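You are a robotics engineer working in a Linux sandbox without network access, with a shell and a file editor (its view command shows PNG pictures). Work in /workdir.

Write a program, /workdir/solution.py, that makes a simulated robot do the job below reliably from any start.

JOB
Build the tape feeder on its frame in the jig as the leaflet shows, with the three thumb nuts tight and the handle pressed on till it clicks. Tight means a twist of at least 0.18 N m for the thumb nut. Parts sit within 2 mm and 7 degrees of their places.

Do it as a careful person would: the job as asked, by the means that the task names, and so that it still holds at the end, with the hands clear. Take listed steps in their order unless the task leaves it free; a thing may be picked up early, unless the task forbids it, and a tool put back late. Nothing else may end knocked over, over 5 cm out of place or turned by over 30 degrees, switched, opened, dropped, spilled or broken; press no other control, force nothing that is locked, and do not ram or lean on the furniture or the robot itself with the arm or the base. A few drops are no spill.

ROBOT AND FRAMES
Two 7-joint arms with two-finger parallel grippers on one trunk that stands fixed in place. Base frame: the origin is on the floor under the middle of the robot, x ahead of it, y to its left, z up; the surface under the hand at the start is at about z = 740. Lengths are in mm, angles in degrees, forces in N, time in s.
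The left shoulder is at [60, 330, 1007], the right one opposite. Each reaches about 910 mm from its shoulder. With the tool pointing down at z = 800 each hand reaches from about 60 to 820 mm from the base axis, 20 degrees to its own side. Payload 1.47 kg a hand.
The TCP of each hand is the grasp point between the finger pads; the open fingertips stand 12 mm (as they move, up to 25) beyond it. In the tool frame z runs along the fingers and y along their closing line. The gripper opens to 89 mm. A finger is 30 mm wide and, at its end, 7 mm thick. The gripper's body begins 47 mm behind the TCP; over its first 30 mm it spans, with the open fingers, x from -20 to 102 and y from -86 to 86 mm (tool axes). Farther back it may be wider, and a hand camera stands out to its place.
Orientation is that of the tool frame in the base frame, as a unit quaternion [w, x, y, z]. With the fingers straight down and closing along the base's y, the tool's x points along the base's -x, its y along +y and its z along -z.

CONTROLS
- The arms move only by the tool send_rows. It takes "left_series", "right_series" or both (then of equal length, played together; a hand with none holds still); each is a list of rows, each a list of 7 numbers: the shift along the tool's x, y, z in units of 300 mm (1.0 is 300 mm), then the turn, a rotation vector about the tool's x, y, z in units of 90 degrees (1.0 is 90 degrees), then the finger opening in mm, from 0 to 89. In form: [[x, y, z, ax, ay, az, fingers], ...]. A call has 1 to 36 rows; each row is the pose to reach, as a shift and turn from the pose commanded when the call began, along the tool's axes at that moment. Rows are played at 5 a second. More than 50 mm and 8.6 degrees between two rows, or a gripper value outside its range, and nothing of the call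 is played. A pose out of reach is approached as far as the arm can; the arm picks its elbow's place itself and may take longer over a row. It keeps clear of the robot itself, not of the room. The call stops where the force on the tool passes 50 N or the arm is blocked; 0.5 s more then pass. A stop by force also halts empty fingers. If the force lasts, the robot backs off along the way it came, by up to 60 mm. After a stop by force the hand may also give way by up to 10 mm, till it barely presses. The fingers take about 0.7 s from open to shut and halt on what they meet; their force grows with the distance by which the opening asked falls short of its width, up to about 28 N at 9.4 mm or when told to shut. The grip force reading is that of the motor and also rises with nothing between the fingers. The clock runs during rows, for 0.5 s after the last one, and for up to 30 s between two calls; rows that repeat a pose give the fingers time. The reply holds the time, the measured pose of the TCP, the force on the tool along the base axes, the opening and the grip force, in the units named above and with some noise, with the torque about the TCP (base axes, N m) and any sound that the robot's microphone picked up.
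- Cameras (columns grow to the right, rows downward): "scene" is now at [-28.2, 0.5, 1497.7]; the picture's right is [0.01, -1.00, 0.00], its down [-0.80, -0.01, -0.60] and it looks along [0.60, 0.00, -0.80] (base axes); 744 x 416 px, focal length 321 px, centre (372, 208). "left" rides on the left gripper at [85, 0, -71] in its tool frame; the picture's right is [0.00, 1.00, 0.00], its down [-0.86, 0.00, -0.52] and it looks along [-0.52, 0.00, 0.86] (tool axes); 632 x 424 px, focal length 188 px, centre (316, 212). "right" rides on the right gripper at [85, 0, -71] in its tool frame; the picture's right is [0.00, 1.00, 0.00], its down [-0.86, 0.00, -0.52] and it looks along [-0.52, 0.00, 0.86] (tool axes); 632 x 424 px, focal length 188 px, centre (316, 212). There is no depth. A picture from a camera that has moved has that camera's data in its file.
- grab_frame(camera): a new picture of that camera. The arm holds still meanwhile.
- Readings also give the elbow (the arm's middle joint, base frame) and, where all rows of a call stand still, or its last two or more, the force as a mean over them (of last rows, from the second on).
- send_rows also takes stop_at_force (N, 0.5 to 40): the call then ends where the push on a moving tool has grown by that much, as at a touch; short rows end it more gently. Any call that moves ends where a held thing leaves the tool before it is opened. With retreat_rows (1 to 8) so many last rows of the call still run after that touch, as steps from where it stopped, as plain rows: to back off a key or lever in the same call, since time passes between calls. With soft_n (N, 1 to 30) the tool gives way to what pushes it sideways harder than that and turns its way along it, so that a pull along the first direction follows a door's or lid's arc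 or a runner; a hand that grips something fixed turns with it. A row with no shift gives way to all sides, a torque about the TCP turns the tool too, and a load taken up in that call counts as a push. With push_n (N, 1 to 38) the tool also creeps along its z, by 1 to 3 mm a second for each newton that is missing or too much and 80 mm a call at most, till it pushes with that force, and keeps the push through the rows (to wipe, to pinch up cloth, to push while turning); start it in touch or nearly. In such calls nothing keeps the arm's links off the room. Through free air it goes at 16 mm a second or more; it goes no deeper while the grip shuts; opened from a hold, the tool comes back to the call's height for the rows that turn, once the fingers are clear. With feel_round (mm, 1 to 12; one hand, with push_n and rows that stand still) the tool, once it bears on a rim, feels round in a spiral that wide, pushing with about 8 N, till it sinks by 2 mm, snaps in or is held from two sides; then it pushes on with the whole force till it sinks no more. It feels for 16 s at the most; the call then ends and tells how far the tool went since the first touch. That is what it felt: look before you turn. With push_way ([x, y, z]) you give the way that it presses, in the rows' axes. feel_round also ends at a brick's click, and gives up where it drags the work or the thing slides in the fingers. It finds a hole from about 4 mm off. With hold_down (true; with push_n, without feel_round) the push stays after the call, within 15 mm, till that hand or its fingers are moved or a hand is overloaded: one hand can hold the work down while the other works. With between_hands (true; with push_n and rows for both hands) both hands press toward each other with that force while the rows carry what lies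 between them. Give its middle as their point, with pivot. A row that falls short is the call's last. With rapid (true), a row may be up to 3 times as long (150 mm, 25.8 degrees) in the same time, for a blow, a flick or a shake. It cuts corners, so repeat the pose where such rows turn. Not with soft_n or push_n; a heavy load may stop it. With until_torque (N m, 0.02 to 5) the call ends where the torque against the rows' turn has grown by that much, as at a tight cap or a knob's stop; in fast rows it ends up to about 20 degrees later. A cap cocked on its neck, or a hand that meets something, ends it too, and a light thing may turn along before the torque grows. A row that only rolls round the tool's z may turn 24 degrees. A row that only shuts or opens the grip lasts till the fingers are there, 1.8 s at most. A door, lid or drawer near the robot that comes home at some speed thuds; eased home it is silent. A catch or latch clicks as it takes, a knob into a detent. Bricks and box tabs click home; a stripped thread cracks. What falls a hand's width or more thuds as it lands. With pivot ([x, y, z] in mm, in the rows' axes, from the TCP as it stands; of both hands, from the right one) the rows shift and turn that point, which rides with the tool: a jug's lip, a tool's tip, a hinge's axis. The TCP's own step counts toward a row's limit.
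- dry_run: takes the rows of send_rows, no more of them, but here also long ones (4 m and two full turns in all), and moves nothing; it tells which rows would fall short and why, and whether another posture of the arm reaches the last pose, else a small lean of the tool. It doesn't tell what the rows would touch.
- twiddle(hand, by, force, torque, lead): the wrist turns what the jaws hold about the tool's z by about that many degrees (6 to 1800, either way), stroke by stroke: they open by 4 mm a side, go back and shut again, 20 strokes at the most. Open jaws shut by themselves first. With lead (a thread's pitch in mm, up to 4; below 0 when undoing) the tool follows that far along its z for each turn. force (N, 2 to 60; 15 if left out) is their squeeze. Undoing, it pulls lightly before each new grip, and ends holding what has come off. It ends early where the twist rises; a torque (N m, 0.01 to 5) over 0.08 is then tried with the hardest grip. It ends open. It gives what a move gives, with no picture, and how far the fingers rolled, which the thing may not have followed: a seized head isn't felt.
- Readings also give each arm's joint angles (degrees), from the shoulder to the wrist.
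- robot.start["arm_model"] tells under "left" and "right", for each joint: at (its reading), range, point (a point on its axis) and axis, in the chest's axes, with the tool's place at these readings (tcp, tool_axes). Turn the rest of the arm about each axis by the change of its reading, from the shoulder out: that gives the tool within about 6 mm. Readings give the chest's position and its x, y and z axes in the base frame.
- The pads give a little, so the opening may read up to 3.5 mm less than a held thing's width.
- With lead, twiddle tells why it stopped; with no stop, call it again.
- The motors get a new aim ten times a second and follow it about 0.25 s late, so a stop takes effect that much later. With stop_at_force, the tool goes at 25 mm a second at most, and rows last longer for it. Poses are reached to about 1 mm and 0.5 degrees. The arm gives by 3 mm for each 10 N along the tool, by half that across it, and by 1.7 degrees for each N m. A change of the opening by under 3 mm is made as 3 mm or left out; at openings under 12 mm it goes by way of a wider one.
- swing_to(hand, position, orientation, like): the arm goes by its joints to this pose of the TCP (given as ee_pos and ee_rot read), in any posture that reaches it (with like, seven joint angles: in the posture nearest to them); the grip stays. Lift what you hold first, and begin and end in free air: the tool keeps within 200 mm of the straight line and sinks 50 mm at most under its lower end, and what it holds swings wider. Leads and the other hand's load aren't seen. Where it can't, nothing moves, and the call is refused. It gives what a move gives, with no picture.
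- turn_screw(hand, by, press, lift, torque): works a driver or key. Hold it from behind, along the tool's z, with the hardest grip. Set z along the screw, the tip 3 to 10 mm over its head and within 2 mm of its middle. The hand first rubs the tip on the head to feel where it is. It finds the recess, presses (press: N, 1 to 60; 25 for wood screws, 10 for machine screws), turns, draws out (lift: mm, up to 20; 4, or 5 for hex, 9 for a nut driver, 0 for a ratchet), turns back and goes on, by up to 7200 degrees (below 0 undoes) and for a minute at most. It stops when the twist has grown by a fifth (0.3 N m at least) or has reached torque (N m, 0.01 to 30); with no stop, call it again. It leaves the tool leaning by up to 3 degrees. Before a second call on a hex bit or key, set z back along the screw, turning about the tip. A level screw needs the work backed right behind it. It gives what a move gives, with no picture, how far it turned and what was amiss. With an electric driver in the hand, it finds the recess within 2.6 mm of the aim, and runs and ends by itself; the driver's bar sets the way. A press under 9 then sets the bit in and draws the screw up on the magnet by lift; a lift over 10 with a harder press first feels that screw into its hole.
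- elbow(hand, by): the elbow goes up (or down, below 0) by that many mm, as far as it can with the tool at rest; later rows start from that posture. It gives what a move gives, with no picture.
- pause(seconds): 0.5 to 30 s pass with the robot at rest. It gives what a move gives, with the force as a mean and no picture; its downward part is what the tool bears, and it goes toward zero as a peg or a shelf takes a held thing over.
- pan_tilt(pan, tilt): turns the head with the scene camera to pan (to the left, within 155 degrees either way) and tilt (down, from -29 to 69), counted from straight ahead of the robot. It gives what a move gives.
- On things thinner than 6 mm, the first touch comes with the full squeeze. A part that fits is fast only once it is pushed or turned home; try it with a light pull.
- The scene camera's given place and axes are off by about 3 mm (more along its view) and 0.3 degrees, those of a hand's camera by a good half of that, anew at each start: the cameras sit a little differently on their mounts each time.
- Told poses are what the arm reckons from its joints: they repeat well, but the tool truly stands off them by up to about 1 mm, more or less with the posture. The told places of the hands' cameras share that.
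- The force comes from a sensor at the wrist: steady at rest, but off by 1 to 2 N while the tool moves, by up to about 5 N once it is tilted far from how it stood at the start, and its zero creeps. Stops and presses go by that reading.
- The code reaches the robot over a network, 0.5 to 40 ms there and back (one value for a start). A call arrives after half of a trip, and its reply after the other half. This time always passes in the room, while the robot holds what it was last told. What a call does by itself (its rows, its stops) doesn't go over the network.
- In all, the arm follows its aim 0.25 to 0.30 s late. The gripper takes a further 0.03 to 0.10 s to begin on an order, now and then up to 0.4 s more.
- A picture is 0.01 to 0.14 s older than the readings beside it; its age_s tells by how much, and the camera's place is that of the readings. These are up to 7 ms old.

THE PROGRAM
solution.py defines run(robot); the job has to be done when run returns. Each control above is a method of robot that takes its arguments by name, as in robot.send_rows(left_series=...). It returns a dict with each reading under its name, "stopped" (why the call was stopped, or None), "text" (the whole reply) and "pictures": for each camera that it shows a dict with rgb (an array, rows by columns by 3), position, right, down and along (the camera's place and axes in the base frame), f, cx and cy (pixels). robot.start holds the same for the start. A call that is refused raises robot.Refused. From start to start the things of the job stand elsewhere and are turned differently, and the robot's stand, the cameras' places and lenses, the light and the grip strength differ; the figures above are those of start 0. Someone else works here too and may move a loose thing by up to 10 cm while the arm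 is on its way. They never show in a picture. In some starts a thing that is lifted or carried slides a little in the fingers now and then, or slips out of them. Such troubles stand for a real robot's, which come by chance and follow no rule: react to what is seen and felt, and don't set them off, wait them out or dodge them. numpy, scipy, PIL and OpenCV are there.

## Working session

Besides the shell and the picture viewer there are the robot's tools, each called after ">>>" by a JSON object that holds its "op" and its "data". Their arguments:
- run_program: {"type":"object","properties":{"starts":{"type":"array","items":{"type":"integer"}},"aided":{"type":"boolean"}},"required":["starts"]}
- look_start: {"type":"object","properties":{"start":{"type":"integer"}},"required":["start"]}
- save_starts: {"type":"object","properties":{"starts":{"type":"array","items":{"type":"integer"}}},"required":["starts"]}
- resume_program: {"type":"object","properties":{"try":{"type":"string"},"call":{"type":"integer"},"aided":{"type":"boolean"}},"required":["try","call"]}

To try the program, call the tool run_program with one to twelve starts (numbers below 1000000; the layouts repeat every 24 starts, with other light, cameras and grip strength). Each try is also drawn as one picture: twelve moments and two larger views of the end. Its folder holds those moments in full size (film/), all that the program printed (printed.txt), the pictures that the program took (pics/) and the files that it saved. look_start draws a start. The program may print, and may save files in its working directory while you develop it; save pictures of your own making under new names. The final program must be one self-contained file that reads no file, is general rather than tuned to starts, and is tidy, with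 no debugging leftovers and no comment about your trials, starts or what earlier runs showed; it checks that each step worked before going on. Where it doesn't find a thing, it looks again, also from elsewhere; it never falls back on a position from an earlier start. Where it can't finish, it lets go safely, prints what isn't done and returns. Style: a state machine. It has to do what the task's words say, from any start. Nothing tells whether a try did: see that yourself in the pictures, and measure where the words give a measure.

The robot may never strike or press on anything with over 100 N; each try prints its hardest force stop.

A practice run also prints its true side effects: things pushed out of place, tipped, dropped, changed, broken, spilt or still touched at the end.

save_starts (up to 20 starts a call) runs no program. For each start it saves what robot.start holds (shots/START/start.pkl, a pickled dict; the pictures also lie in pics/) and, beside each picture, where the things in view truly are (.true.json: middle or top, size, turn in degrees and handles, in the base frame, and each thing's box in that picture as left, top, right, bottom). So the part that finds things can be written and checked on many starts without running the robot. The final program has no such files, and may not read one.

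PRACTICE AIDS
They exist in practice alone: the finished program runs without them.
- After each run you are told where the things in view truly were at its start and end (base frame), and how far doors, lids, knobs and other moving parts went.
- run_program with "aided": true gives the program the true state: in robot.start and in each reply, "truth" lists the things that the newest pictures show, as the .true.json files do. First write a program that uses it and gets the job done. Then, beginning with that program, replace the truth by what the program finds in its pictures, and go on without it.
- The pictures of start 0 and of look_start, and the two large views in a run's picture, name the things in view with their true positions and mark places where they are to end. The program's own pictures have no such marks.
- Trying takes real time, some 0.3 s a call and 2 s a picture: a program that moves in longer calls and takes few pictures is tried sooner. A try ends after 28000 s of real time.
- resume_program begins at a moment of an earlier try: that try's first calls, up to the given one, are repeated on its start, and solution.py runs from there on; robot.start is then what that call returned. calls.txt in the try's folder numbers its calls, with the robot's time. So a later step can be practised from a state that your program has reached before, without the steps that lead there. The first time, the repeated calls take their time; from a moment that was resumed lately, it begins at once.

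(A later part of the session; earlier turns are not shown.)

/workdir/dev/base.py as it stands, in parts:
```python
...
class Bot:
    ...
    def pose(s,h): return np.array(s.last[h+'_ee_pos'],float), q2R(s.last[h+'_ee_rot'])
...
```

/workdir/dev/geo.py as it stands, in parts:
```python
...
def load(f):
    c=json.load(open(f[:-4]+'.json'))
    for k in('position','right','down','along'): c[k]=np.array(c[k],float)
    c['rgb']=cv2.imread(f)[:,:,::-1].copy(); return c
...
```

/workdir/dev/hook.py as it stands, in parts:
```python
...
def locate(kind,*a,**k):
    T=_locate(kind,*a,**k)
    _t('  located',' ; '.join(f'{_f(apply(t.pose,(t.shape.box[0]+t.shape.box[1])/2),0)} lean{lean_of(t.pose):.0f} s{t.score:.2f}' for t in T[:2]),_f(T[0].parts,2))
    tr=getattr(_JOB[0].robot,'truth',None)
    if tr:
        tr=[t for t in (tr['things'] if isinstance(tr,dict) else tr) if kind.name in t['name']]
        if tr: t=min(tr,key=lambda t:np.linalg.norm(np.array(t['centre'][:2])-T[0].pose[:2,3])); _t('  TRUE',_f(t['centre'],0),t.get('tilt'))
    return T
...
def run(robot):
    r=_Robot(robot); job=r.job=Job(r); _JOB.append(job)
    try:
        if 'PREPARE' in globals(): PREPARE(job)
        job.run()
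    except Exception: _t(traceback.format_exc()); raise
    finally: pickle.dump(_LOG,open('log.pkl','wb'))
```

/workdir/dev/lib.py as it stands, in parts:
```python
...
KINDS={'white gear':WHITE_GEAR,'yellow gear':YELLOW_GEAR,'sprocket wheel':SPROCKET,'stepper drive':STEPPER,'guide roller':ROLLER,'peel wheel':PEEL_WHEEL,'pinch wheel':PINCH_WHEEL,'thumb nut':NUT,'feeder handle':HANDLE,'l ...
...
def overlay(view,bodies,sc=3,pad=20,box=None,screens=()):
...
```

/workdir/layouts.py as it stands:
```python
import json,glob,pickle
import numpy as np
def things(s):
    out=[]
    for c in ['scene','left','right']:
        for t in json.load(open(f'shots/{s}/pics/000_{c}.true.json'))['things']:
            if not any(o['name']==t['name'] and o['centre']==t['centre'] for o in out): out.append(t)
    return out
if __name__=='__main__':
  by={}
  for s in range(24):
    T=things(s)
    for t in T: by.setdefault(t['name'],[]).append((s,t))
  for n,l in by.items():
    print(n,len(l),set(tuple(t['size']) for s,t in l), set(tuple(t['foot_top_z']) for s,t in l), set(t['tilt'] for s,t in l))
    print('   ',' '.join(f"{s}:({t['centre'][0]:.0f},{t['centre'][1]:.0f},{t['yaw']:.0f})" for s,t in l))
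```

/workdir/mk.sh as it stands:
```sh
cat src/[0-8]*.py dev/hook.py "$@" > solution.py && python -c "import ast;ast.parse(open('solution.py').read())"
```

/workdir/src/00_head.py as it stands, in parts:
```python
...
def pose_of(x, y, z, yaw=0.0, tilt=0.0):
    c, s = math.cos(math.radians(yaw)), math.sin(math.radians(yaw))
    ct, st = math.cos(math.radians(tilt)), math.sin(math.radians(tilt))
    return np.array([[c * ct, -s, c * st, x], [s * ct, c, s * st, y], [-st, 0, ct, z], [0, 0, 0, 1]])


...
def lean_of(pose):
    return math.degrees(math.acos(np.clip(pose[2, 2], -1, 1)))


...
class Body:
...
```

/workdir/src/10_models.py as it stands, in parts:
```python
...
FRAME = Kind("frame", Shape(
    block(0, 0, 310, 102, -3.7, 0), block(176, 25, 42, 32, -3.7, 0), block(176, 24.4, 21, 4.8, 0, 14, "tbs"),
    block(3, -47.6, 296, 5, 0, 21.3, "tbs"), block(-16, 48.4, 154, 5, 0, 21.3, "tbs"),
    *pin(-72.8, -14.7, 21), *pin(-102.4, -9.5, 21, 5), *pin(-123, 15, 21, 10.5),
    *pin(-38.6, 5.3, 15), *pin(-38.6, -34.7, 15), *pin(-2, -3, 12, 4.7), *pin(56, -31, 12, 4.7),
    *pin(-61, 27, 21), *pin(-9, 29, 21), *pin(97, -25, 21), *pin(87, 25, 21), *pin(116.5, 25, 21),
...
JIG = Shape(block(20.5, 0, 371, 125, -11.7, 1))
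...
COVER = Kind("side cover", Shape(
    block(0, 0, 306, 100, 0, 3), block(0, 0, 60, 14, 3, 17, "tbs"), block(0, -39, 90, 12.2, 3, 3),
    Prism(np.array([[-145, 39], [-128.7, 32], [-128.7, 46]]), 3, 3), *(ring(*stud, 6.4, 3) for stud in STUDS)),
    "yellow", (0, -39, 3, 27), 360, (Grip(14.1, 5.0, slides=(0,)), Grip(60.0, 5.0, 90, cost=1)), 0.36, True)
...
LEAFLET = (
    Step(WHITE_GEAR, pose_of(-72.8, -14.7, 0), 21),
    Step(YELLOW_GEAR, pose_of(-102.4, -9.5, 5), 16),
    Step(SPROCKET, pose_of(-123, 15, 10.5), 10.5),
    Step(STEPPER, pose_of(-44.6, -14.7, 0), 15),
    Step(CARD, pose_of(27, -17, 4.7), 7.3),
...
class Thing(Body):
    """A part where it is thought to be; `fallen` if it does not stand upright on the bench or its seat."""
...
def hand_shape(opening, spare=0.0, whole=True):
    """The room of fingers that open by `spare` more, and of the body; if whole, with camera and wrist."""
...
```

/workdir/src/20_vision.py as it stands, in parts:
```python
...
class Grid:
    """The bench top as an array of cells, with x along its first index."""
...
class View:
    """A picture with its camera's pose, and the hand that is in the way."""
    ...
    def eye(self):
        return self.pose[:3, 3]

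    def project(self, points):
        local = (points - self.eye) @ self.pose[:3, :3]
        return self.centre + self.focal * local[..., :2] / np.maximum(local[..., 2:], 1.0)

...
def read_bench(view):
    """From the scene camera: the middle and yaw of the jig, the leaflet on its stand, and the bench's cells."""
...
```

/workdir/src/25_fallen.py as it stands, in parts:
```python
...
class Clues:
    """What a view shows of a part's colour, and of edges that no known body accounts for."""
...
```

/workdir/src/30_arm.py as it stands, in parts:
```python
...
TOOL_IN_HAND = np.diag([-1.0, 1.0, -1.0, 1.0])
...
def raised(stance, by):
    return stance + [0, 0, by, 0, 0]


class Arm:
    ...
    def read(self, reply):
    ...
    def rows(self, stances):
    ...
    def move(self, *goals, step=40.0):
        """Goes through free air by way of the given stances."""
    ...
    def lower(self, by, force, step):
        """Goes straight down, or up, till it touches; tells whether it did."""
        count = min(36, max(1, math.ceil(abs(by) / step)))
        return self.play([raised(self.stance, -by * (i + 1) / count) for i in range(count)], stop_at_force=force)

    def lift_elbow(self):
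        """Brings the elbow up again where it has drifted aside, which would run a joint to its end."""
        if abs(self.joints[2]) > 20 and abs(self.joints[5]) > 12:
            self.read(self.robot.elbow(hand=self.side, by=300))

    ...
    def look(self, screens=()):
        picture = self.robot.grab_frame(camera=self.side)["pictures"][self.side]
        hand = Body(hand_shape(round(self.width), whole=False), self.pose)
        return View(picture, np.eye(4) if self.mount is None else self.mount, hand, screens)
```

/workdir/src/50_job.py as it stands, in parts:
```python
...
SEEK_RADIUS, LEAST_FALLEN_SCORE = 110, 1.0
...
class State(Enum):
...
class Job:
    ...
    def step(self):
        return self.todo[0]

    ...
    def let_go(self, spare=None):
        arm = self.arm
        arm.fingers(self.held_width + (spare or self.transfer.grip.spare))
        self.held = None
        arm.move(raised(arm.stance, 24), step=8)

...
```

```bash
cd /workdir; python dev/sm.py 020 | cut -c1-900 | grep -v "File\|Trace"; python dev/tr.py 020_start64 stepper control | cut -c1-900 | head -6;  python dev/tr.py 020_start64 latch pinch | cut -c1-400; grep -A12 -m1 "GRASP latch" runs/020_start64/trace.txt | cut -c1-170
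```

```text
020_start49 t427 IndexError: index 0 is out of bounds for axis 0 with size 0 
  yellow gear: #86 GRASP! yellow gear is not between fingers (last fit 0.19 z740.0)(last fit 0.19 z740.0) [740 248 746] lean1 s1.96 w14.7 -0.0>-0.0
020_start55 t375 IndexError: index 0 is out of bounds for axis 0 with size 0 
020_start56 t889 done 
  guide roller: #193 CARRY! left arm 7 (left hand): held thing left tool; commanded po  [701 315 750] lean0 s2.02 w14.1 -0.0>-0.0 #217 CARRY! left arm 12 (left hand): held thing left tool; commanded p  [647 231 750] lean0 s2.00 w14.1 -0.0>-0.0
020_start59 t1274 not done: handle 
  stepper drive: SET_DOWN [751 240 750] lean3 s1.83 w27.5 -0.0>-0.0
  control card: #165 INSERT! control card has slipped out (last fit 0.85 z751.5) [609 41 763] lean1 s1.81
  thumb nut: SET_DOWN [510 -1 746] lean1 s1.89 w25.6 -0.0>-0.0 SET_DOWN [750 -151 747] lean0 s1.89 w25.6 -0.0>-0.0
  handle: #577 CARRY! right arm 12 (right hand): held thing left tool; commanded  [655 -365 753] lean1 s1.86 w22.1 -0.0>-0.0 #594 CARRY! right arm 9 (right hand): held thing left tool; commanded   [641 -308 753] lean1 s1.94 w22.1 -0.0>-0.0 #633 INSERT! handle does not go down on its seat (last fit 0.36 z766.1) #658 INSERT! handle does not go down on its seat (last fit 0.45 z766.1) SET_DOWN [641 -309 753] lean0 s1.99 w22.1 -0.0>-0.0 #703 INSERT! handle does not go down on its seat (last fit 0.29 z765.9) #728 INSERT! handle does not go down on its seat (last fit 0.47 z765.8) SET_DOWN [641 -310 753] lean0 s2.01 w22.1 -0.0>-0.0 #773 INSERT! handle does not go down on its seat (last fit 0.53 z766.1) #798 INSERT! handle does not go down on its seat (last fit 0.49 z765.7) SET_DOWN [641 -309 753] lean0 s2.00 w22.1 -0.0>-0.0 #843 INSERT! handle does not go down on its seat (last fit 0.49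 z766.0) 
020_start62 t670 not done: stepper drive, control card, guide roller, guide r 
  stepper drive: SET_DOWN [690 330 750] lean1 s1.69 w27.5 -0.0>-0.0 #139 CARRY! left arm 6 (left hand): held thing left tool; commanded po  [564 165 763] lean6 s0.75 SURVEY [226 -334 771] lean43 s0.85 [561 164 762] lean0 s0.05 SURVEY [833 236 788] lean106 s1.20 [828 185 756] lean42 s0.96 SURVEY [830 -44 771] lean76 s1.02 [823 77 759] lean49 s1.05 #287 SEEK! there is no way to take stepper drive (last fit 0.47 z749.3 [827 178 759] lean132 s1.12 #293 SEEK! there is no way to take stepper drive (last fit 0.00 z756.1 [824 185 764] lean133 s1.17 w10.4 -20.0>68.0 #307 GRASP! stepper drive is not between fingers (last fit 0.26 z771.8)(last fit 0.26 z771.8) [831 182 753] lean42 s0.89 SURVEY [834 212 781] lean107 s1.45 [829 182 756] lean41 s1.10 w27.5 33.0>68.0 #353 GRASP! stepper drive is not between fingers (last fit 0.18 z748.1)(last fit 0.18 z748.1) [818 183 769] lean140 s0.92 SURVEY [828 -59
020_start64 t1070 done 
  stepper drive: #151 INSERT! stepper drive does not go down on its seat (last fit 0.60 z #177 INSERT! stepper drive does not go down on its seat (last fit 0.66 z SET_DOWN [376 275 750] lean4 s1.75 w27.5 -0.0>-0.0 #227 INSERT! stepper drive does not go down on its seat (last fit 0.67 z #252 INSERT! stepper drive does not go down on its seat (last fit 0.67 z SET_DOWN [376 276 750] lean3 s1.70 w27.5 -0.0>-0.0
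  latch lever: #356 GRASP! fingers missed latch lever (last fit 0.91 z740.0)(last fit 0.91 z740.0) [761 -387 750] lean0 s1.99 w12.0 20.0>20.0
  handle: SET_DOWN [720 -209 752] lean0 s2.02 w22.1 -0.0>-0.0

PLAN stepper drive: |#119 z950.2 F[0.5 -0.3 -0.2] {'left hand out of reach, approached as far as the arm can': 'row 1'} |#121 z836.6 F[0.1 -0.2 -0.1] {'right hand out of reach, approached as far as the arm can': 'row 1'} right w27.5 tilt-0.0>-0.0 s0.88 grip s0.86 mv[0.1, 0.42] tr[-1.1 0.0 -2.8] [0.0 3.7 0.0]s0.76 st[0.41 -0.60 -0.56 0.02] tr[0.5 0.5 -0.7] [0.1 -0.7 -0.1]s0.76 st[0.07 -0.10 -0.69 0.08] |#134 z801.0 F[0.6 0.5 0.1] TOUCH(goal 786.77) tr[0.2 0.0 -0.5] [0.0 0.6 -0.0]s0.86 |#137 z801.0 F[0.2 -0.3 0.2] TOUCH(goal 786.77) tr[0.2 0.1 -0.6] [0.0 0.4 -0.1]s0.84 |#140 z800.9 F[0.0 -0.2 0.2] TOUCH(goal 786.77) tr[0.3 0.2 -0.8] [0.0 0.2 -0.1]s0.84 |#143 z801.1 F[0.6 -0.4 0.5] TOUCH(goal 786.77) tr[0.3 0.2 -0.7] [0.0 0.4 -0.1]s0.86 |#146 z800.9 F[0.2 0.1 0.0] TOUCH(goal 786.77) tr[0.1 -0.1 -0.4] [0.0 0.7 -0.1]s0.85 |#149 z800.9 F[0.1 0.6 0.1] TOUCH(goal 786.77) tr[0.2 -0.0 -0.5] [0.0 0
RECOVER stepper drive: |#152 z950.1 F[0.5 -0.3 -0.2] {'left hand out of reach, approached as far as the arm can': 'row 1'} |#153 z798.2 F[-0.2 0.3 -1.4] {'right hand out of reach, approached as far as the arm can': 'row 1'} tr[0.6 0.2 -0.5] [0.0 -0.7 0.1]s0.77 st[0.32 -0.54 -0.68 -0.00] tr[0.1 0.0 -2.6] [0.0 0.4 0.0]s0.79 st[0.50 -0.45 -0.70 0.01] |#160 z800.6 F[1.1 2.3 0.3] TOUCH(goal 788.43) tr[-0.0 0.3 -2.7] [-0.0 0.5 0.1]s0.80 |#163 z800.4 F[0.3 0.9 0.6] TOUCH(goal 788.43) tr[0.4 0.0 -0.4] [0.0 -0.4 -0.0]s0.79 |#166 z800.3 F[-0.1 0.2 0.3] TOUCH(goal 788.43) tr[-0.8 0.2 -3.0] [0.0 2.6 0.1]s0.79 |#169 z799.9 F[0.6 0.3 -0.2] TOUCH(goal 788.43) tr[0.5 0.3 -0.5] [0.0 -0.4 -0.0]s0.81 |#172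 z799.0 F[0.3 -0.1 -1.6] TOUCH(goal 788.43) tr[0.6 0.1 -0.4] [0.0 -0.8 0.0]s0.82 |#175 z799.2 F[0.8 0.6 -1.3] TOUCH(goal 788.43) tr[0.7 0.0 -0.4] [0.0 -1.1 0.0]s0.82 !! SETBACK the stepper drive does not 
RECOVER stepper drive: |#178 z949.8 F[0.6 -0.1 0.1] {'left hand out of reach, approached as far as the arm can': 'row 1'}
SET_DOWN stepper drive: |#182 z774.8 F[0.4 0.0 0.4] TOUCH
SEEK stepper drive: |#187 z948.6 F[0.5 0.1 0.0] {'right hand out of reach, approached as far as the arm can': 'row 1'} |#189 z830.9 F[0.8 -0.1 -0.2] {'left hand out of reach, approached as far as the arm can': 'row 1'} located [376 275 750] lean4 s1.75 ; [376 275 750] lean3 s1.73 [0.83 0.87 -0.68] right w27.5 tilt-0.0>-0.0 s0.00 |#197 z836.1 F[0.4 0.0 0.0] {'right hand out of reach, approached as far as the arm can': 'row 1'} right w27.5 tilt-0.0>-0.0 s0.96 grip s0.92 mv[-0.61, 0.09] tr[0.3 0.2 -0.2] [0.0 0.2 0.1]s0.76 st[0.68 -0.38 -0.72 0.01] tr[0.4 0.4 -0.8] [0.0 0.2 -0.0]s0.81 st[0.51 -0.47 -0.60 0.01] |#210 z800.4 F[0.7 0.7 0.2] TOUCH(goal 786.24) tr[0.2 0.2 -0.8] [0.1 0.8 -0.0]s0.84 |#213 z800.6 F[0.7 0.5 0.3] TOUCH(goal 786.24) tr[0.1 0.2 -0.9] [0.0 0.9 -0.0]s0.85 |#216 z800.4 F[0.5 0.3 0.0] TOUCH(goal 786.24) tr[0.3 0.1 -0.8] [0.0 0.5 -0.0]s0.85 |#219 z800.4 F[0.6 0.1 0.0] TOUCH(

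PLAN latch lever: |#350 z948.5 F[0.8 0.0 -0.2] {'left hand out of reach, approached as far as the arm can': 'row 1'} right w12.0 tilt20.0>20.0 s0.92 !! SETBACK the fingers missed the latch lever (last fit 0.91 z740.0)
RECOVER latch lever: |#357 z948.6 F[0.9 0.0 0.0] {'left hand out of reach, approached as far as the arm can': 'row 1'}
SEEK latch lever: |#365 z829.8 F[0.7 -0.1 -0.2] {'right hand out of reach, approached as far as the arm can': 'row 1'} located [761 -387 750] lean0 s1.99 ; [762 -388 749] lean0 s1.99 [0.87 1.07 0.14] right w12.0 tilt20.0>20.0 s0.00 right w12.0 tilt20.0>20.0 s0.89 grip s0.81 mv[-0.87, -0.44] tr[-0.1 -0.3 -0.2] [0.1 0.3 -0.1]s0.89 st[-0.09 -0.57 -0.12 -0.07] tr[-0.4 -0.2 -0.1] [0.0 0.1 -0.0]s0.89 st
GRASP latch lever
  353 t490 4 r  p[774.8 -397.6 800.7] F[0.4 0.0 0.1] T[-0.01 0.06 -0.02] w20.9/0.0 j7 46.6  
  354 t493 8 r {'stop_at_force': 6} p[774.7 -397.7 773.3] F[0.5 -0.1 0.0] T[0.01 0.06 -0.02] w20.9/0.0 j7 47.3  
  355 pic 106 right
  356 t494 3 r  p[775.0 -397.8 772.2] F[0.5 -0.1 0.0] T[-0.01 0.07 -0.03] w15.9/27.6 j7 47.4  
  !! SETBACK the fingers missed the latch lever (last fit 0.91 z740.0)
RECOVER latch lever
  357 t495 elbow l {'hand': 'left', 'by': 300} p[339.9 560.0 948.6] F[0.9 0.0 0.0] T[0.00 0.14 -0.02] w88.7/0.2 j7 -41.8  {'left hand out of reach, approached as far as t
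  358 t496 3 r  p[774.8 -397.8 773.2] F[0.5 0.1 -0.1] T[-0.03 0.07 -0.04] w21.5/0.0 j7 47.3  
  359 t497 3 r  p[775.0 -397.4 829.9] F[0.6 -0.2 -0.1] T[0.01 0.08 -0.03] w21.5/0.0 j7 45.6  
SEEK latch lever
  360 t500 13 r  p[671.0 -387.9 830.5] F[0.6 -0.2 -0.3] T[0.02 0.08 -0.01] w88.4/0.0 j7 86.5  
  361 pic 107 right
```

```bash
cd /workdir; sed -n '/#139\|  139 t/,+22p' runs/020_start62/trace.txt | cut -c1-190; cat > dev/pv.py <<'E'
"""pv.py RUN pic-indices... [@x,y,z,half] : crops of logged pictures"""
from lib import *
run=sys.argv[1]; L=pickle.load(open(f'runs/{run}/log.pkl','rb')); ims=[]
at=[a for a in sys.argv if a[0]=='@']; at=list(map(float,at[0][1:].split(','))) if at else None
for i in [int(a) for a in sys.argv[2:] if a[0]!='@']:
    l=L[i]; v=View(l[4],l[5]['mount'] if l[5]['mount'] is not None else np.eye(4)); im=l[4]['rgb']
    if at:
        c=v.project(np.array(at[:3])).astype(int); h=int(at[3]); p=cv2.copyMakeBorder(im,400,400,400,400,cv2.BORDER_CONSTANT); c=np.clip(c,-100,700)+400
        im=cv2.resize(p[c[1]-h:c[1]+h,c[0]-h:c[0]+h],(360,360),interpolation=cv2.INTER_CUBIC)
    ims.append(im)
n=4 if at else 2
while len(ims)%n and len(ims)>n: ims.append(ims[0]*0)
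cv2.imwrite('v1.png',np.vstack([np.hstack(ims[k:k+n]) for k in range(0,len(ims),n)])[...,::-1])
E
```

```text
  139 t213 25 l  p[657.6 317.5 834.7] F[-0.2 -0.1 0.5] T[0.03 -0.02 0.00] w0.0/22.5 j7 57.7 stopped in row 6 (left hand): the held thing left the tool; the commanded pose is now the measured
  !! SETBACK the left arm did not get through: stopped in row 6 (left hand): the held thing left the tool; the commanded po (last fit 0.78 z740.0)
RECOVER stepper drive
  140 t214 elbow r {'hand': 'right', 'by': 300} p[340.5 -559.5 950.4] F[0.0 -0.2 -0.2] T[0.05 0.01 0.00] w88.8/0.0 j7 -31.0  {'right hand out of reach, approached as far as the arm can': 'ro
  141 t215 3 l  p[657.6 317.3 834.6] F[0.0 -0.1 0.4] T[0.03 0.01 0.00] w6.0/0.0 j7 57.7  
SEEK stepper drive
  142 t217 5 l  p[658.0 317.6 829.5] F[-0.3 -0.4 0.5] T[0.07 -0.04 -0.01] w88.8/0.1 j7 84.3  
  143 pic 46 left
  144 t220 13 l  p[658.2 317.7 830.2] F[-0.1 0.0 0.4] T[0.00 -0.01 0.00] w88.8/0.0 j7 1.2  
  145 pic 47 left
  146 t223 13 l  p[657.2 317.5 830.2] F[-0.2 0.1 0.5] T[-0.01 -0.03 0.00] w88.8/0.1 j7 -81.9  
  147 pic 48 left
  located [564 165 763] lean6 s0.75 ; [559 162 765] lean1 s0.75 [0.27 0.47 -2.39]
SURVEY stepper drive
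  148 t229 13 l  p[329.1 519.4 900.1] F[0.1 -0.1 0.5] T[0.02 0.02 -0.01] w88.8/0.0 j7 -35.3  
  149 pic 49 left
  150 t230 5 l  p[470.3 519.6 899.8] F[-0.3 -0.3 0.3] T[0.04 -0.04 -0.01] w88.8/0.1 j7 -24.8  
  151 pic 50 left
  152 t232 5 l  p[620.2 500.1 890.0] F[-0.2 0.1 0.3] T[0.00 -0.02 -0.03] w88.8/0.1 j7 -23.6  
  153 pic 51 left
  154 t235 11 l  p[739.7 279.6 900.4] F[-0.3 0.0 -0.1] T[0.03 -0.04 -0.04] w88.8/0.0 j7 16.2  
  155 pic 52 left
  156 t237 9 l  p[619.9 280.4 889.9] F[-0.1 0.1 0.6] T[0.01 0.01 -0.01] w88.8/0.2 j7 8.3  
```

```bash
cd /workdir; python dev/pv.py 020_start62 46 47 48 53
```

```text
(no output)
```

View /workdir/v1.png

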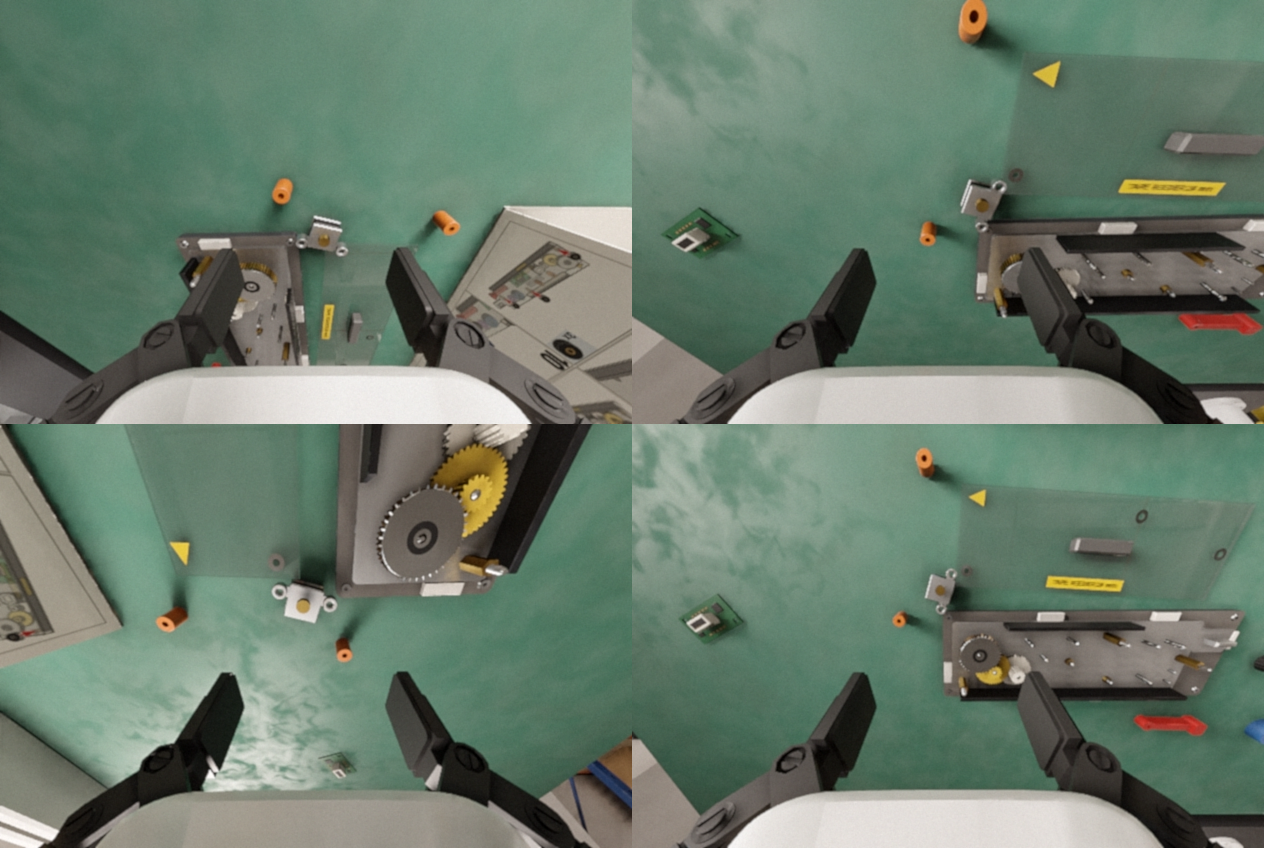

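```bash
cd /workdir; cat > dev/sk.py <<'E'
from lib import *
BY={k.name:k for k in KINDS.values()}
def seek_case(L,i,n=3):
    """views, known bodies, kind and cells of the SEEK whose first picture is i"""
    sc=[l for l in L if l[1]=='scene'][-1]; _,leaf,bench=read_bench(View(sc[4])); m=L[i][5]
    F=Thing(FRAME,m['frame']); st=LEAFLET[m['step']]
    known=[F,Body(JIG,F.pose),leaf,*[Thing(s.kind,F.pose@s.seat) for s in LEAFLET[:m['step']]],*[Thing(BY[n],p) for n,p in m['loose']]]
    views=[View(l[4],l[5]['mount'],Body(hand_shape(round(l[3]),0,False),l[2]),(leaf,)) for l in L[i:i+n]]
    near=bench&(np.linalg.norm(Grid.cells-m['spot'],axis=2)<SEEK_RADIUS+st.kind.shape.radius) if m['spot'] is not None else bench
    return st.kind,views,known,Grid.cells[near],F.pose@st.seat
def show(views,things,at,name='v1.png',h=45):
    ims=[]
    for v in views:
        c=np.clip(v.project(np.array(at,float)).astype(int)-h,0,[632-2*h,424-2*h]); ims.append(overlay(v,things,4,box=np.r_[c,c+2*h]))
    cv2.imwrite(name,np.hstack(ims)[...,::-1])
E
cat > dev/t14.py <<'E'
from sk import *
L=pickle.load(open('runs/020_start62/log.pkl','rb'))
kind,views,known,cells,seat=seek_case(L,46)
G=[pose_of(666,288,761,y,180) for y in range(0,360,30)]
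T=locate(kind,views,known,cells,G)
for t in T[:4]: print(t.pose[:3,3],round(lean_of(t.pose)),round(t.score,2),np.round(t.parts,2))
show(views,T[:1],(666,288,750))
clues=[Clues(v,kind,known) for v in views]
cv2.imwrite('v2.png',np.hstack([np.clip(c.hint*600,0,255) for c in clues[1:]]).astype(np.uint8))
E
python dev/t14.py
```

```text
[665.55 288.29 760.72] 179 1.11 [ 0.49  0.67 -0.71]
[665.54 288.18 760.61] 179 0.99 [ 0.42  0.62 -0.86]
[666.14 288.11 760.97] 177 0.96 [ 0.4   0.62 -0.96]
[666.67 287.94 761.52] 177 0.95 [ 0.42  0.58 -0.14]
```

View /workdir/v1.png

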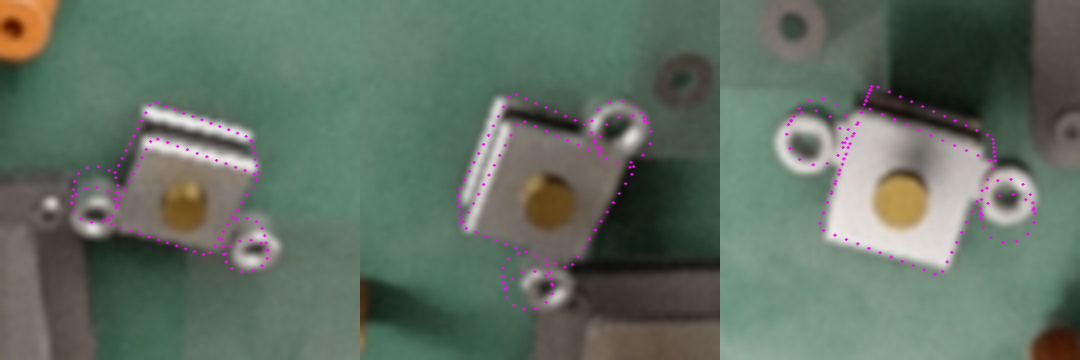

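```bash
cd /workdir; grep -A14 "^ALIGN stepper" runs/020_start64/trace.txt | grep "goal\|stop_at\|seat" | cut -c1-150 | sed -n '3,5p;8,10p;13,15p;23,25p'; echo; grep -B12 -A9 -m1 "^INSERT handle" runs/020_start59/trace.txt | cut -c1-170; grep "mount" runs/020_start59/trace.txt runs/020_start64/trace.txt | cut -c1-150; grep -B5 -A3 "^INSERT handle" runs/020_start56/trace.txt runs/020_start64/trace.txt -h| grep "goal\|stop_at\|seat"| cut -c1-150
```

```text
  seat [0.07 -0.10 -0.69 -0.02 0.06 0.08]
  goal [561.23 75.91 786.77 268.10 0.96]
  134 t198 14 r {'stop_at_force': 5} p[561.4 76.6 801.0] F[0.6 0.5 0.1] T[0.05 0.02 0.04] w27.5/28.2 j7 -34.7 TOUCH 
  seat [0.50 -0.45 -0.70 -0.02 0.03 0.01]
  goal [561.34 75.70 788.43 267.87 -0.17]
  160 t221 14 r {'stop_at_force': 5} p[561.1 76.7 800.6] F[1.1 2.3 0.3] T[0.09 0.02 0.06] w28.1/27.8 j7 -46.9 TOUCH 
  seat [0.51 -0.47 -0.60 -0.02 0.01 0.01]
  goal [561.09 75.99 786.24 268.31 -0.29]
  210 t294 14 r {'stop_at_force': 5} p[561.3 77.0 800.4] F[0.7 0.7 0.2] T[0.01 0.05 0.03] w27.5/27.7 j7 -37.7 TOUCH 
  seat [0.61 0.09 -0.54 -0.01 0.02 -0.06]
  goal [561.12 77.70 786.29 270.07 -0.31]
  284 t389 14 r {'stop_at_force': 5} p[560.7 78.0 787.0] F[0.3 2.5 0.6] T[0.09 0.08 -0.05] w27.5/27.7 j7 -40.9  

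  611 t912 11 r  p[649.8 -107.4 832.3] F[0.2 -0.5 0.5] T[0.09 0.02 -0.01] w22.0/27.7 j7 -61.2  
ALIGN handle
  612 pic 139 right
  track [-0.3 -0.3 -0.1] [0.0 0.7 0.0] score 1.00
  seat [-0.02 0.23 0.69 0.00 0.11 0.01]
  goal [650.08 -107.34 784.97 269.58 -0.61]
  613 t914 4 r  p[650.3 -107.5 806.7] F[0.6 -0.6 0.3] T[0.09 0.10 0.01] w22.0/27.4 j7 -60.5  
  614 pic 140 right
  track [0.0 0.0 -0.2] [0.0 0.7 0.0] score 0.99
  seat [0.19 0.19 0.47 -0.01 0.13 0.02]
  goal [649.76 -107.26 784.89 269.59 -0.59]
  615 t915 2 r  p[650.1 -107.5 803.0] F[0.2 -0.5 0.7] T[0.08 0.02 0.00] w22.0/28.0 j7 -60.4  
INSERT handle
  616 t917 14 r {'stop_at_force': 5} p[650.3 -107.6 798.8] F[0.0 -0.6 0.9] T[0.08 0.03 0.00] w22.0/28.2 j7 -60.4 TOUCH 
  617 pic 141 right
  track [-0.1 -0.5 -0.3] [0.0 0.6 0.1] score 0.94
  618 t918 2 r  p[650.4 -107.5 798.8] F[0.1 -0.6 0.6] T[0.10 0.03 0.00] w22.0/27.6 j7 -60.4  
  619 t919 11 r {'stop_at_force': 6} p[650.6 -107.4 798.8] F[0.1 -0.6 0.6] T[0.08 0.01 0.00] w22.0/27.9 j7 -60.4 TOUCH 
  620 pic 142 right
  track [-0.1 -0.4 -0.3] [0.0 0.7 0.1] score 0.94
  621 t920 2 r  p[649.2 -107.2 798.8] F[0.3 -0.2 0.5] T[0.07 0.03 0.00] w22.0/28.1 j7 -60.3  
  622 t922 11 r {'stop_at_force': 7} p[650.7 -107.0 798.6] F[0.4 -0.4 1.1] T[0.08 0.02 0.00] w22.0/27.9 j7 -60.4 TOUCH 
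runs/020_start59/trace.txt:  mount [-0.81 -0.20 2.30 0.10 -0.08 -0.02] frame [625.83 68.60 751.70 0.00 0.00 -89.95]
runs/020_start59/trace.txt:  mount [-1.26 -2.69 -0.94 0.06 -0.02 0.03] frame [626.40 68.86 751.70 -0.00 -0.00 -90.19]
runs/020_start64/trace.txt:  mount [0.22 -0.13 0.73 0.03 -0.07 -0.05] frame [575.82 19.13 751.70 -0.00 -0.00 -90.10]
runs/020_start64/trace.txt:  mount [-0.50 0.73 -0.55 -0.06 -0.15 -0.06] frame [575.81 18.89 751.70 -0.00 -0.00 -90.10]
  seat [0.15 -0.50 -0.53 0.05 -0.05 -0.03]
  goal [600.35 -157.76 783.32 270.53 -0.55]
  576 t871 13 r {'stop_at_force': 5} p[600.8 -157.2 785.4] F[-0.1 0.8 0.8] T[0.08 -0.07 0.01] w22.0/27.9 j7 -60.8 TOUCH 
  seat [0.01 0.13 0.20 -0.01 0.08 0.06]
  goal [599.99 -157.83 784.09 270.11 -0.39]
  711 t1051 14 r {'stop_at_force': 5} p[600.7 -157.6 785.6] F[0.3 -0.5 0.8] T[0.06 0.03 0.00] w22.0/28.0 j7 -68.1 TOUCH 
```

```bash
cd /workdir; cat src/00_head.py src/10_models.py src/20_vision.py src/30_arm.py > solution.py; cat >> solution.py <<'E'

def run(robot):
    arm=Arm(robot,'right'); arm.opening=0
    print(arm.stance.round(1))
    r=robot.send_rows(**arm.rows([arm.stance]*3),push_n=8,feel_round=3,push_way=(arm.aim@TOOL_IN_HAND)[2,:3].__neg__().tolist())
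    print([l[:400] for l in r['text'].split('\n') if not l.startswith(('left','chest','head','right_j','right_e'))],r['right_ee_pos'],r['stopped'],[k for k in r if not k.startswith(('left','right'))])
E
grep -n "^ *\(616\|134\)\b" runs/020_start59/calls.txt runs/020_start64/calls.txt | cut -c1-200
```

```text
runs/020_start59/calls.txt:134:134 193.1 s grab_frame
runs/020_start59/calls.txt:616:616 916.8 s send_rows
runs/020_start64/calls.txt:134:134 197.6 s send_rows
runs/020_start64/calls.txt:616:616 893.3 s send_rows
```

>>> {"op": "resume_program", "data": {"try": "020_start64", "call": 134}}

```text
start 64: the program ran to its end; ended at 203 s after 1 calls; force stops 0; side effects: fd motor is still touched; picture: runs/021_start64/film.png
truly, at the start (base frame, mm): white gear middle [460.0, 174.0, 751.0], turned 87.0 degrees; yellow gear middle [542.0, 440.0, 747.0], turned -152.0 degrees; sprocket wheel middle [534.0, 277.0, 745.0], turned 95.0 degrees; stepper drive middle [376.0, 274.0, 751.0], turned 172.0 degrees; feeder control card middle [748.0, 299.0, 746.0], turned 65.0 degrees; guide roller middle [542.0, 362.0, 750.0], turned -7.0 degrees; guide roller middle [886.0, 392.0, 750.0], turned 116.0 degrees; peel wheel middle [436.0, -365.0, 749.0], turned 109.0 degrees; pinch wheel middle [594.0, -289.0, 749.0], turned 170.0 degrees; latch lever middle [762.0, -388.0, 749.0], turned 141.0 degrees; feeder side cover middle [708.0, -42.0, 748.0], turned 91.0 degrees; thumb nut middle [589.0, -351.0, 747.0], turned 124.0 degrees; thumb nut middle [495.0, -63.0, 747.0], turned -16.0 degrees; thumb nut middle [463.0, -140.0, 747.0], turned 146.0 degrees; feeder handle middle [844.0, -287.0, 753.0], turned 72.0 degrees; feeder frame middle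 [576.0, -2.0, 766.0], turned -90.0 degrees
truly, at the end (base frame, mm): white gear middle [562.0, 91.0, 762.0], turned 88.0 degrees; yellow gear middle [567.0, 121.0, 764.0], turned 161.0 degrees; sprocket wheel middle [592.0, 141.0, 768.0], turned 95.0 degrees; stepper drive middle [562.0, 64.0, 763.0], turned -91.0 degrees; feeder control card middle [748.0, 299.0, 746.0], turned 65.0 degrees; guide roller middle [542.0, 362.0, 750.0], turned -7.0 degrees; guide roller middle [886.0, 392.0, 750.0], turned 116.0 degrees; peel wheel middle [436.0, -365.0, 749.0], turned 109.0 degrees; pinch wheel middle [594.0, -289.0, 749.0], turned 170.0 degrees; latch lever middle [762.0, -388.0, 749.0], turned 141.0 degrees; feeder side cover middle [708.0, -42.0, 748.0], turned 91.0 degrees; thumb nut middle [589.0, -351.0, 747.0], turned 124.0 degrees; thumb nut middle [495.0, -63.0, 747.0], turned -16.0 degrees; thumb nut middle [463.0, -140.0, 747.0], turned 146.0 degrees; feeder handle middle [844.0, -287.0, 753.0], turned 72.0 degrees; feeder frame middle [576.0, -2.0, 766.0], turned -90.0 degrees
[5.614e+02 7.680e+01 8.012e+02 2.682e+02 6.000e-01]
['time_s: 203.3', 'right_force: [-0.3, 0.7, 0.6]', 'right_mean force: [-1.56, -1.03, 5.69]', 'right_wrist_torque: [0.03, 0.05, -0.01]', 'right_gripper_width: 28.1', 'right_grip_force: 27.3', "right joints allow a turn about the tool's z of: [240.0, -150.0]", 'the right tool went since the first touch: [0.6, -0.3, -14.0]', 'stopped in row 3 (right hand): it sank and bears again, or is held from two sides; the commanded pose is now the measured one'] [562.1, 76.3, 786.9] stopped in row 3 (right hand): it sank and bears again, or is held from two sides; the commanded pose is now the measured one ['stopped', 'text', 'time_s', 'the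 right tool went since the first touch', 'chest position', 'chest axes', 'head pan, tilt', 'stopped in row 3 (right hand)', 'pictures']
```

>>> {"op": "resume_program", "data": {"try": "020_start59", "call": 616}}

```text
start 59: the program ran to its end; ended at 934 s after 1 calls; force stops 0; side effects: fd handle is still touched; picture: runs/022_start59/film.png
truly, at the start (base frame, mm): white gear middle [460.0, 100.0, 751.0], turned -93.0 degrees; sprocket wheel middle [633.0, 347.0, 745.0], turned 169.0 degrees; stepper drive middle [776.0, 348.0, 751.0], turned 167.0 degrees; feeder control card middle [431.0, 359.0, 746.0], turned 0.0 degrees; guide roller middle [832.0, 224.0, 750.0], turned -162.0 degrees; guide roller middle [671.0, 278.0, 750.0], turned -80.0 degrees; peel wheel middle [520.0, -15.0, 749.0], turned 87.0 degrees; pinch wheel middle [695.0, -324.0, 749.0], turned -47.0 degrees; latch lever middle [731.0, -216.0, 749.0], turned 150.0 degrees; feeder side cover middle [781.0, 13.0, 748.0], turned -96.0 degrees; thumb nut middle [825.0, -197.0, 747.0], turned 106.0 degrees; thumb nut middle [563.0, -216.0, 747.0], turned 28.0 degrees; thumb nut middle [607.0, -270.0, 747.0], turned -176.0 degrees; feeder handle middle [753.0, -389.0, 753.0], turned -149.0 degrees; feeder frame middle [626.0, 48.0, 766.0], turned -90.0 degrees
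truly, at the end (base frame, mm): white gear middle [611.0, 142.0, 762.0], turned -83.0 degrees; yellow gear middle [616.0, 171.0, 764.0], turned -159.0 degrees; sprocket wheel middle [641.0, 192.0, 768.0], turned 168.0 degrees; stepper drive middle [611.0, 115.0, 763.0], turned -90.0 degrees; feeder control card middle [609.0, 42.0, 763.0], turned -90.0 degrees; guide roller middle [655.0, 78.0, 762.0], turned -165.0 degrees; guide roller middle [653.0, 130.0, 762.0], turned -72.0 degrees; peel wheel middle [652.0, -18.0, 760.0], turned 89.0 degrees; pinch wheel middle [651.0, -47.0, 760.0], turned -47.0 degrees; latch lever middle [602.0, -65.0, 761.0], turned -89.0 degrees; feeder side cover middle [626.0, 69.0, 782.0], turned -90.0 degrees; thumb nut middle [627.0, -74.0, 784.0], turned 89.0 degrees; thumb nut middle [594.0, 210.0, 784.0], turned 5.0 degrees; thumb nut middle [658.0, 30.0, 784.0], turned 168.0 degrees; feeder handle middle [649.0, -104.0, 779.0], turned 89.0 degrees; feeder frame middle [626.0, 48.0, 766.0], turned -90.0 degrees
[ 6.500e+02 -1.075e+02  7.987e+02  2.696e+02 -6.000e-01]
['time_s: 933.9', 'right_force: [-1.8, -3.4, 8.1]', 'right_mean force: [-0.43, -1.12, 8.23]', 'right_wrist_torque: [0.12, 0.04, 0.01]', 'right_gripper_width: 22.0', 'right_grip_force: 27.9', "right joints allow a turn about the tool's z of: [270.0, -130.0]", 'the right tool went since the first touch: [-1.6, 3.4, -0.1]'] [649.2, -103.4, 799.0] None ['stopped', 'text', 'time_s', 'the right tool went since the first touch', 'chest position', 'chest axes', 'head pan, tilt', 'pictures']
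```

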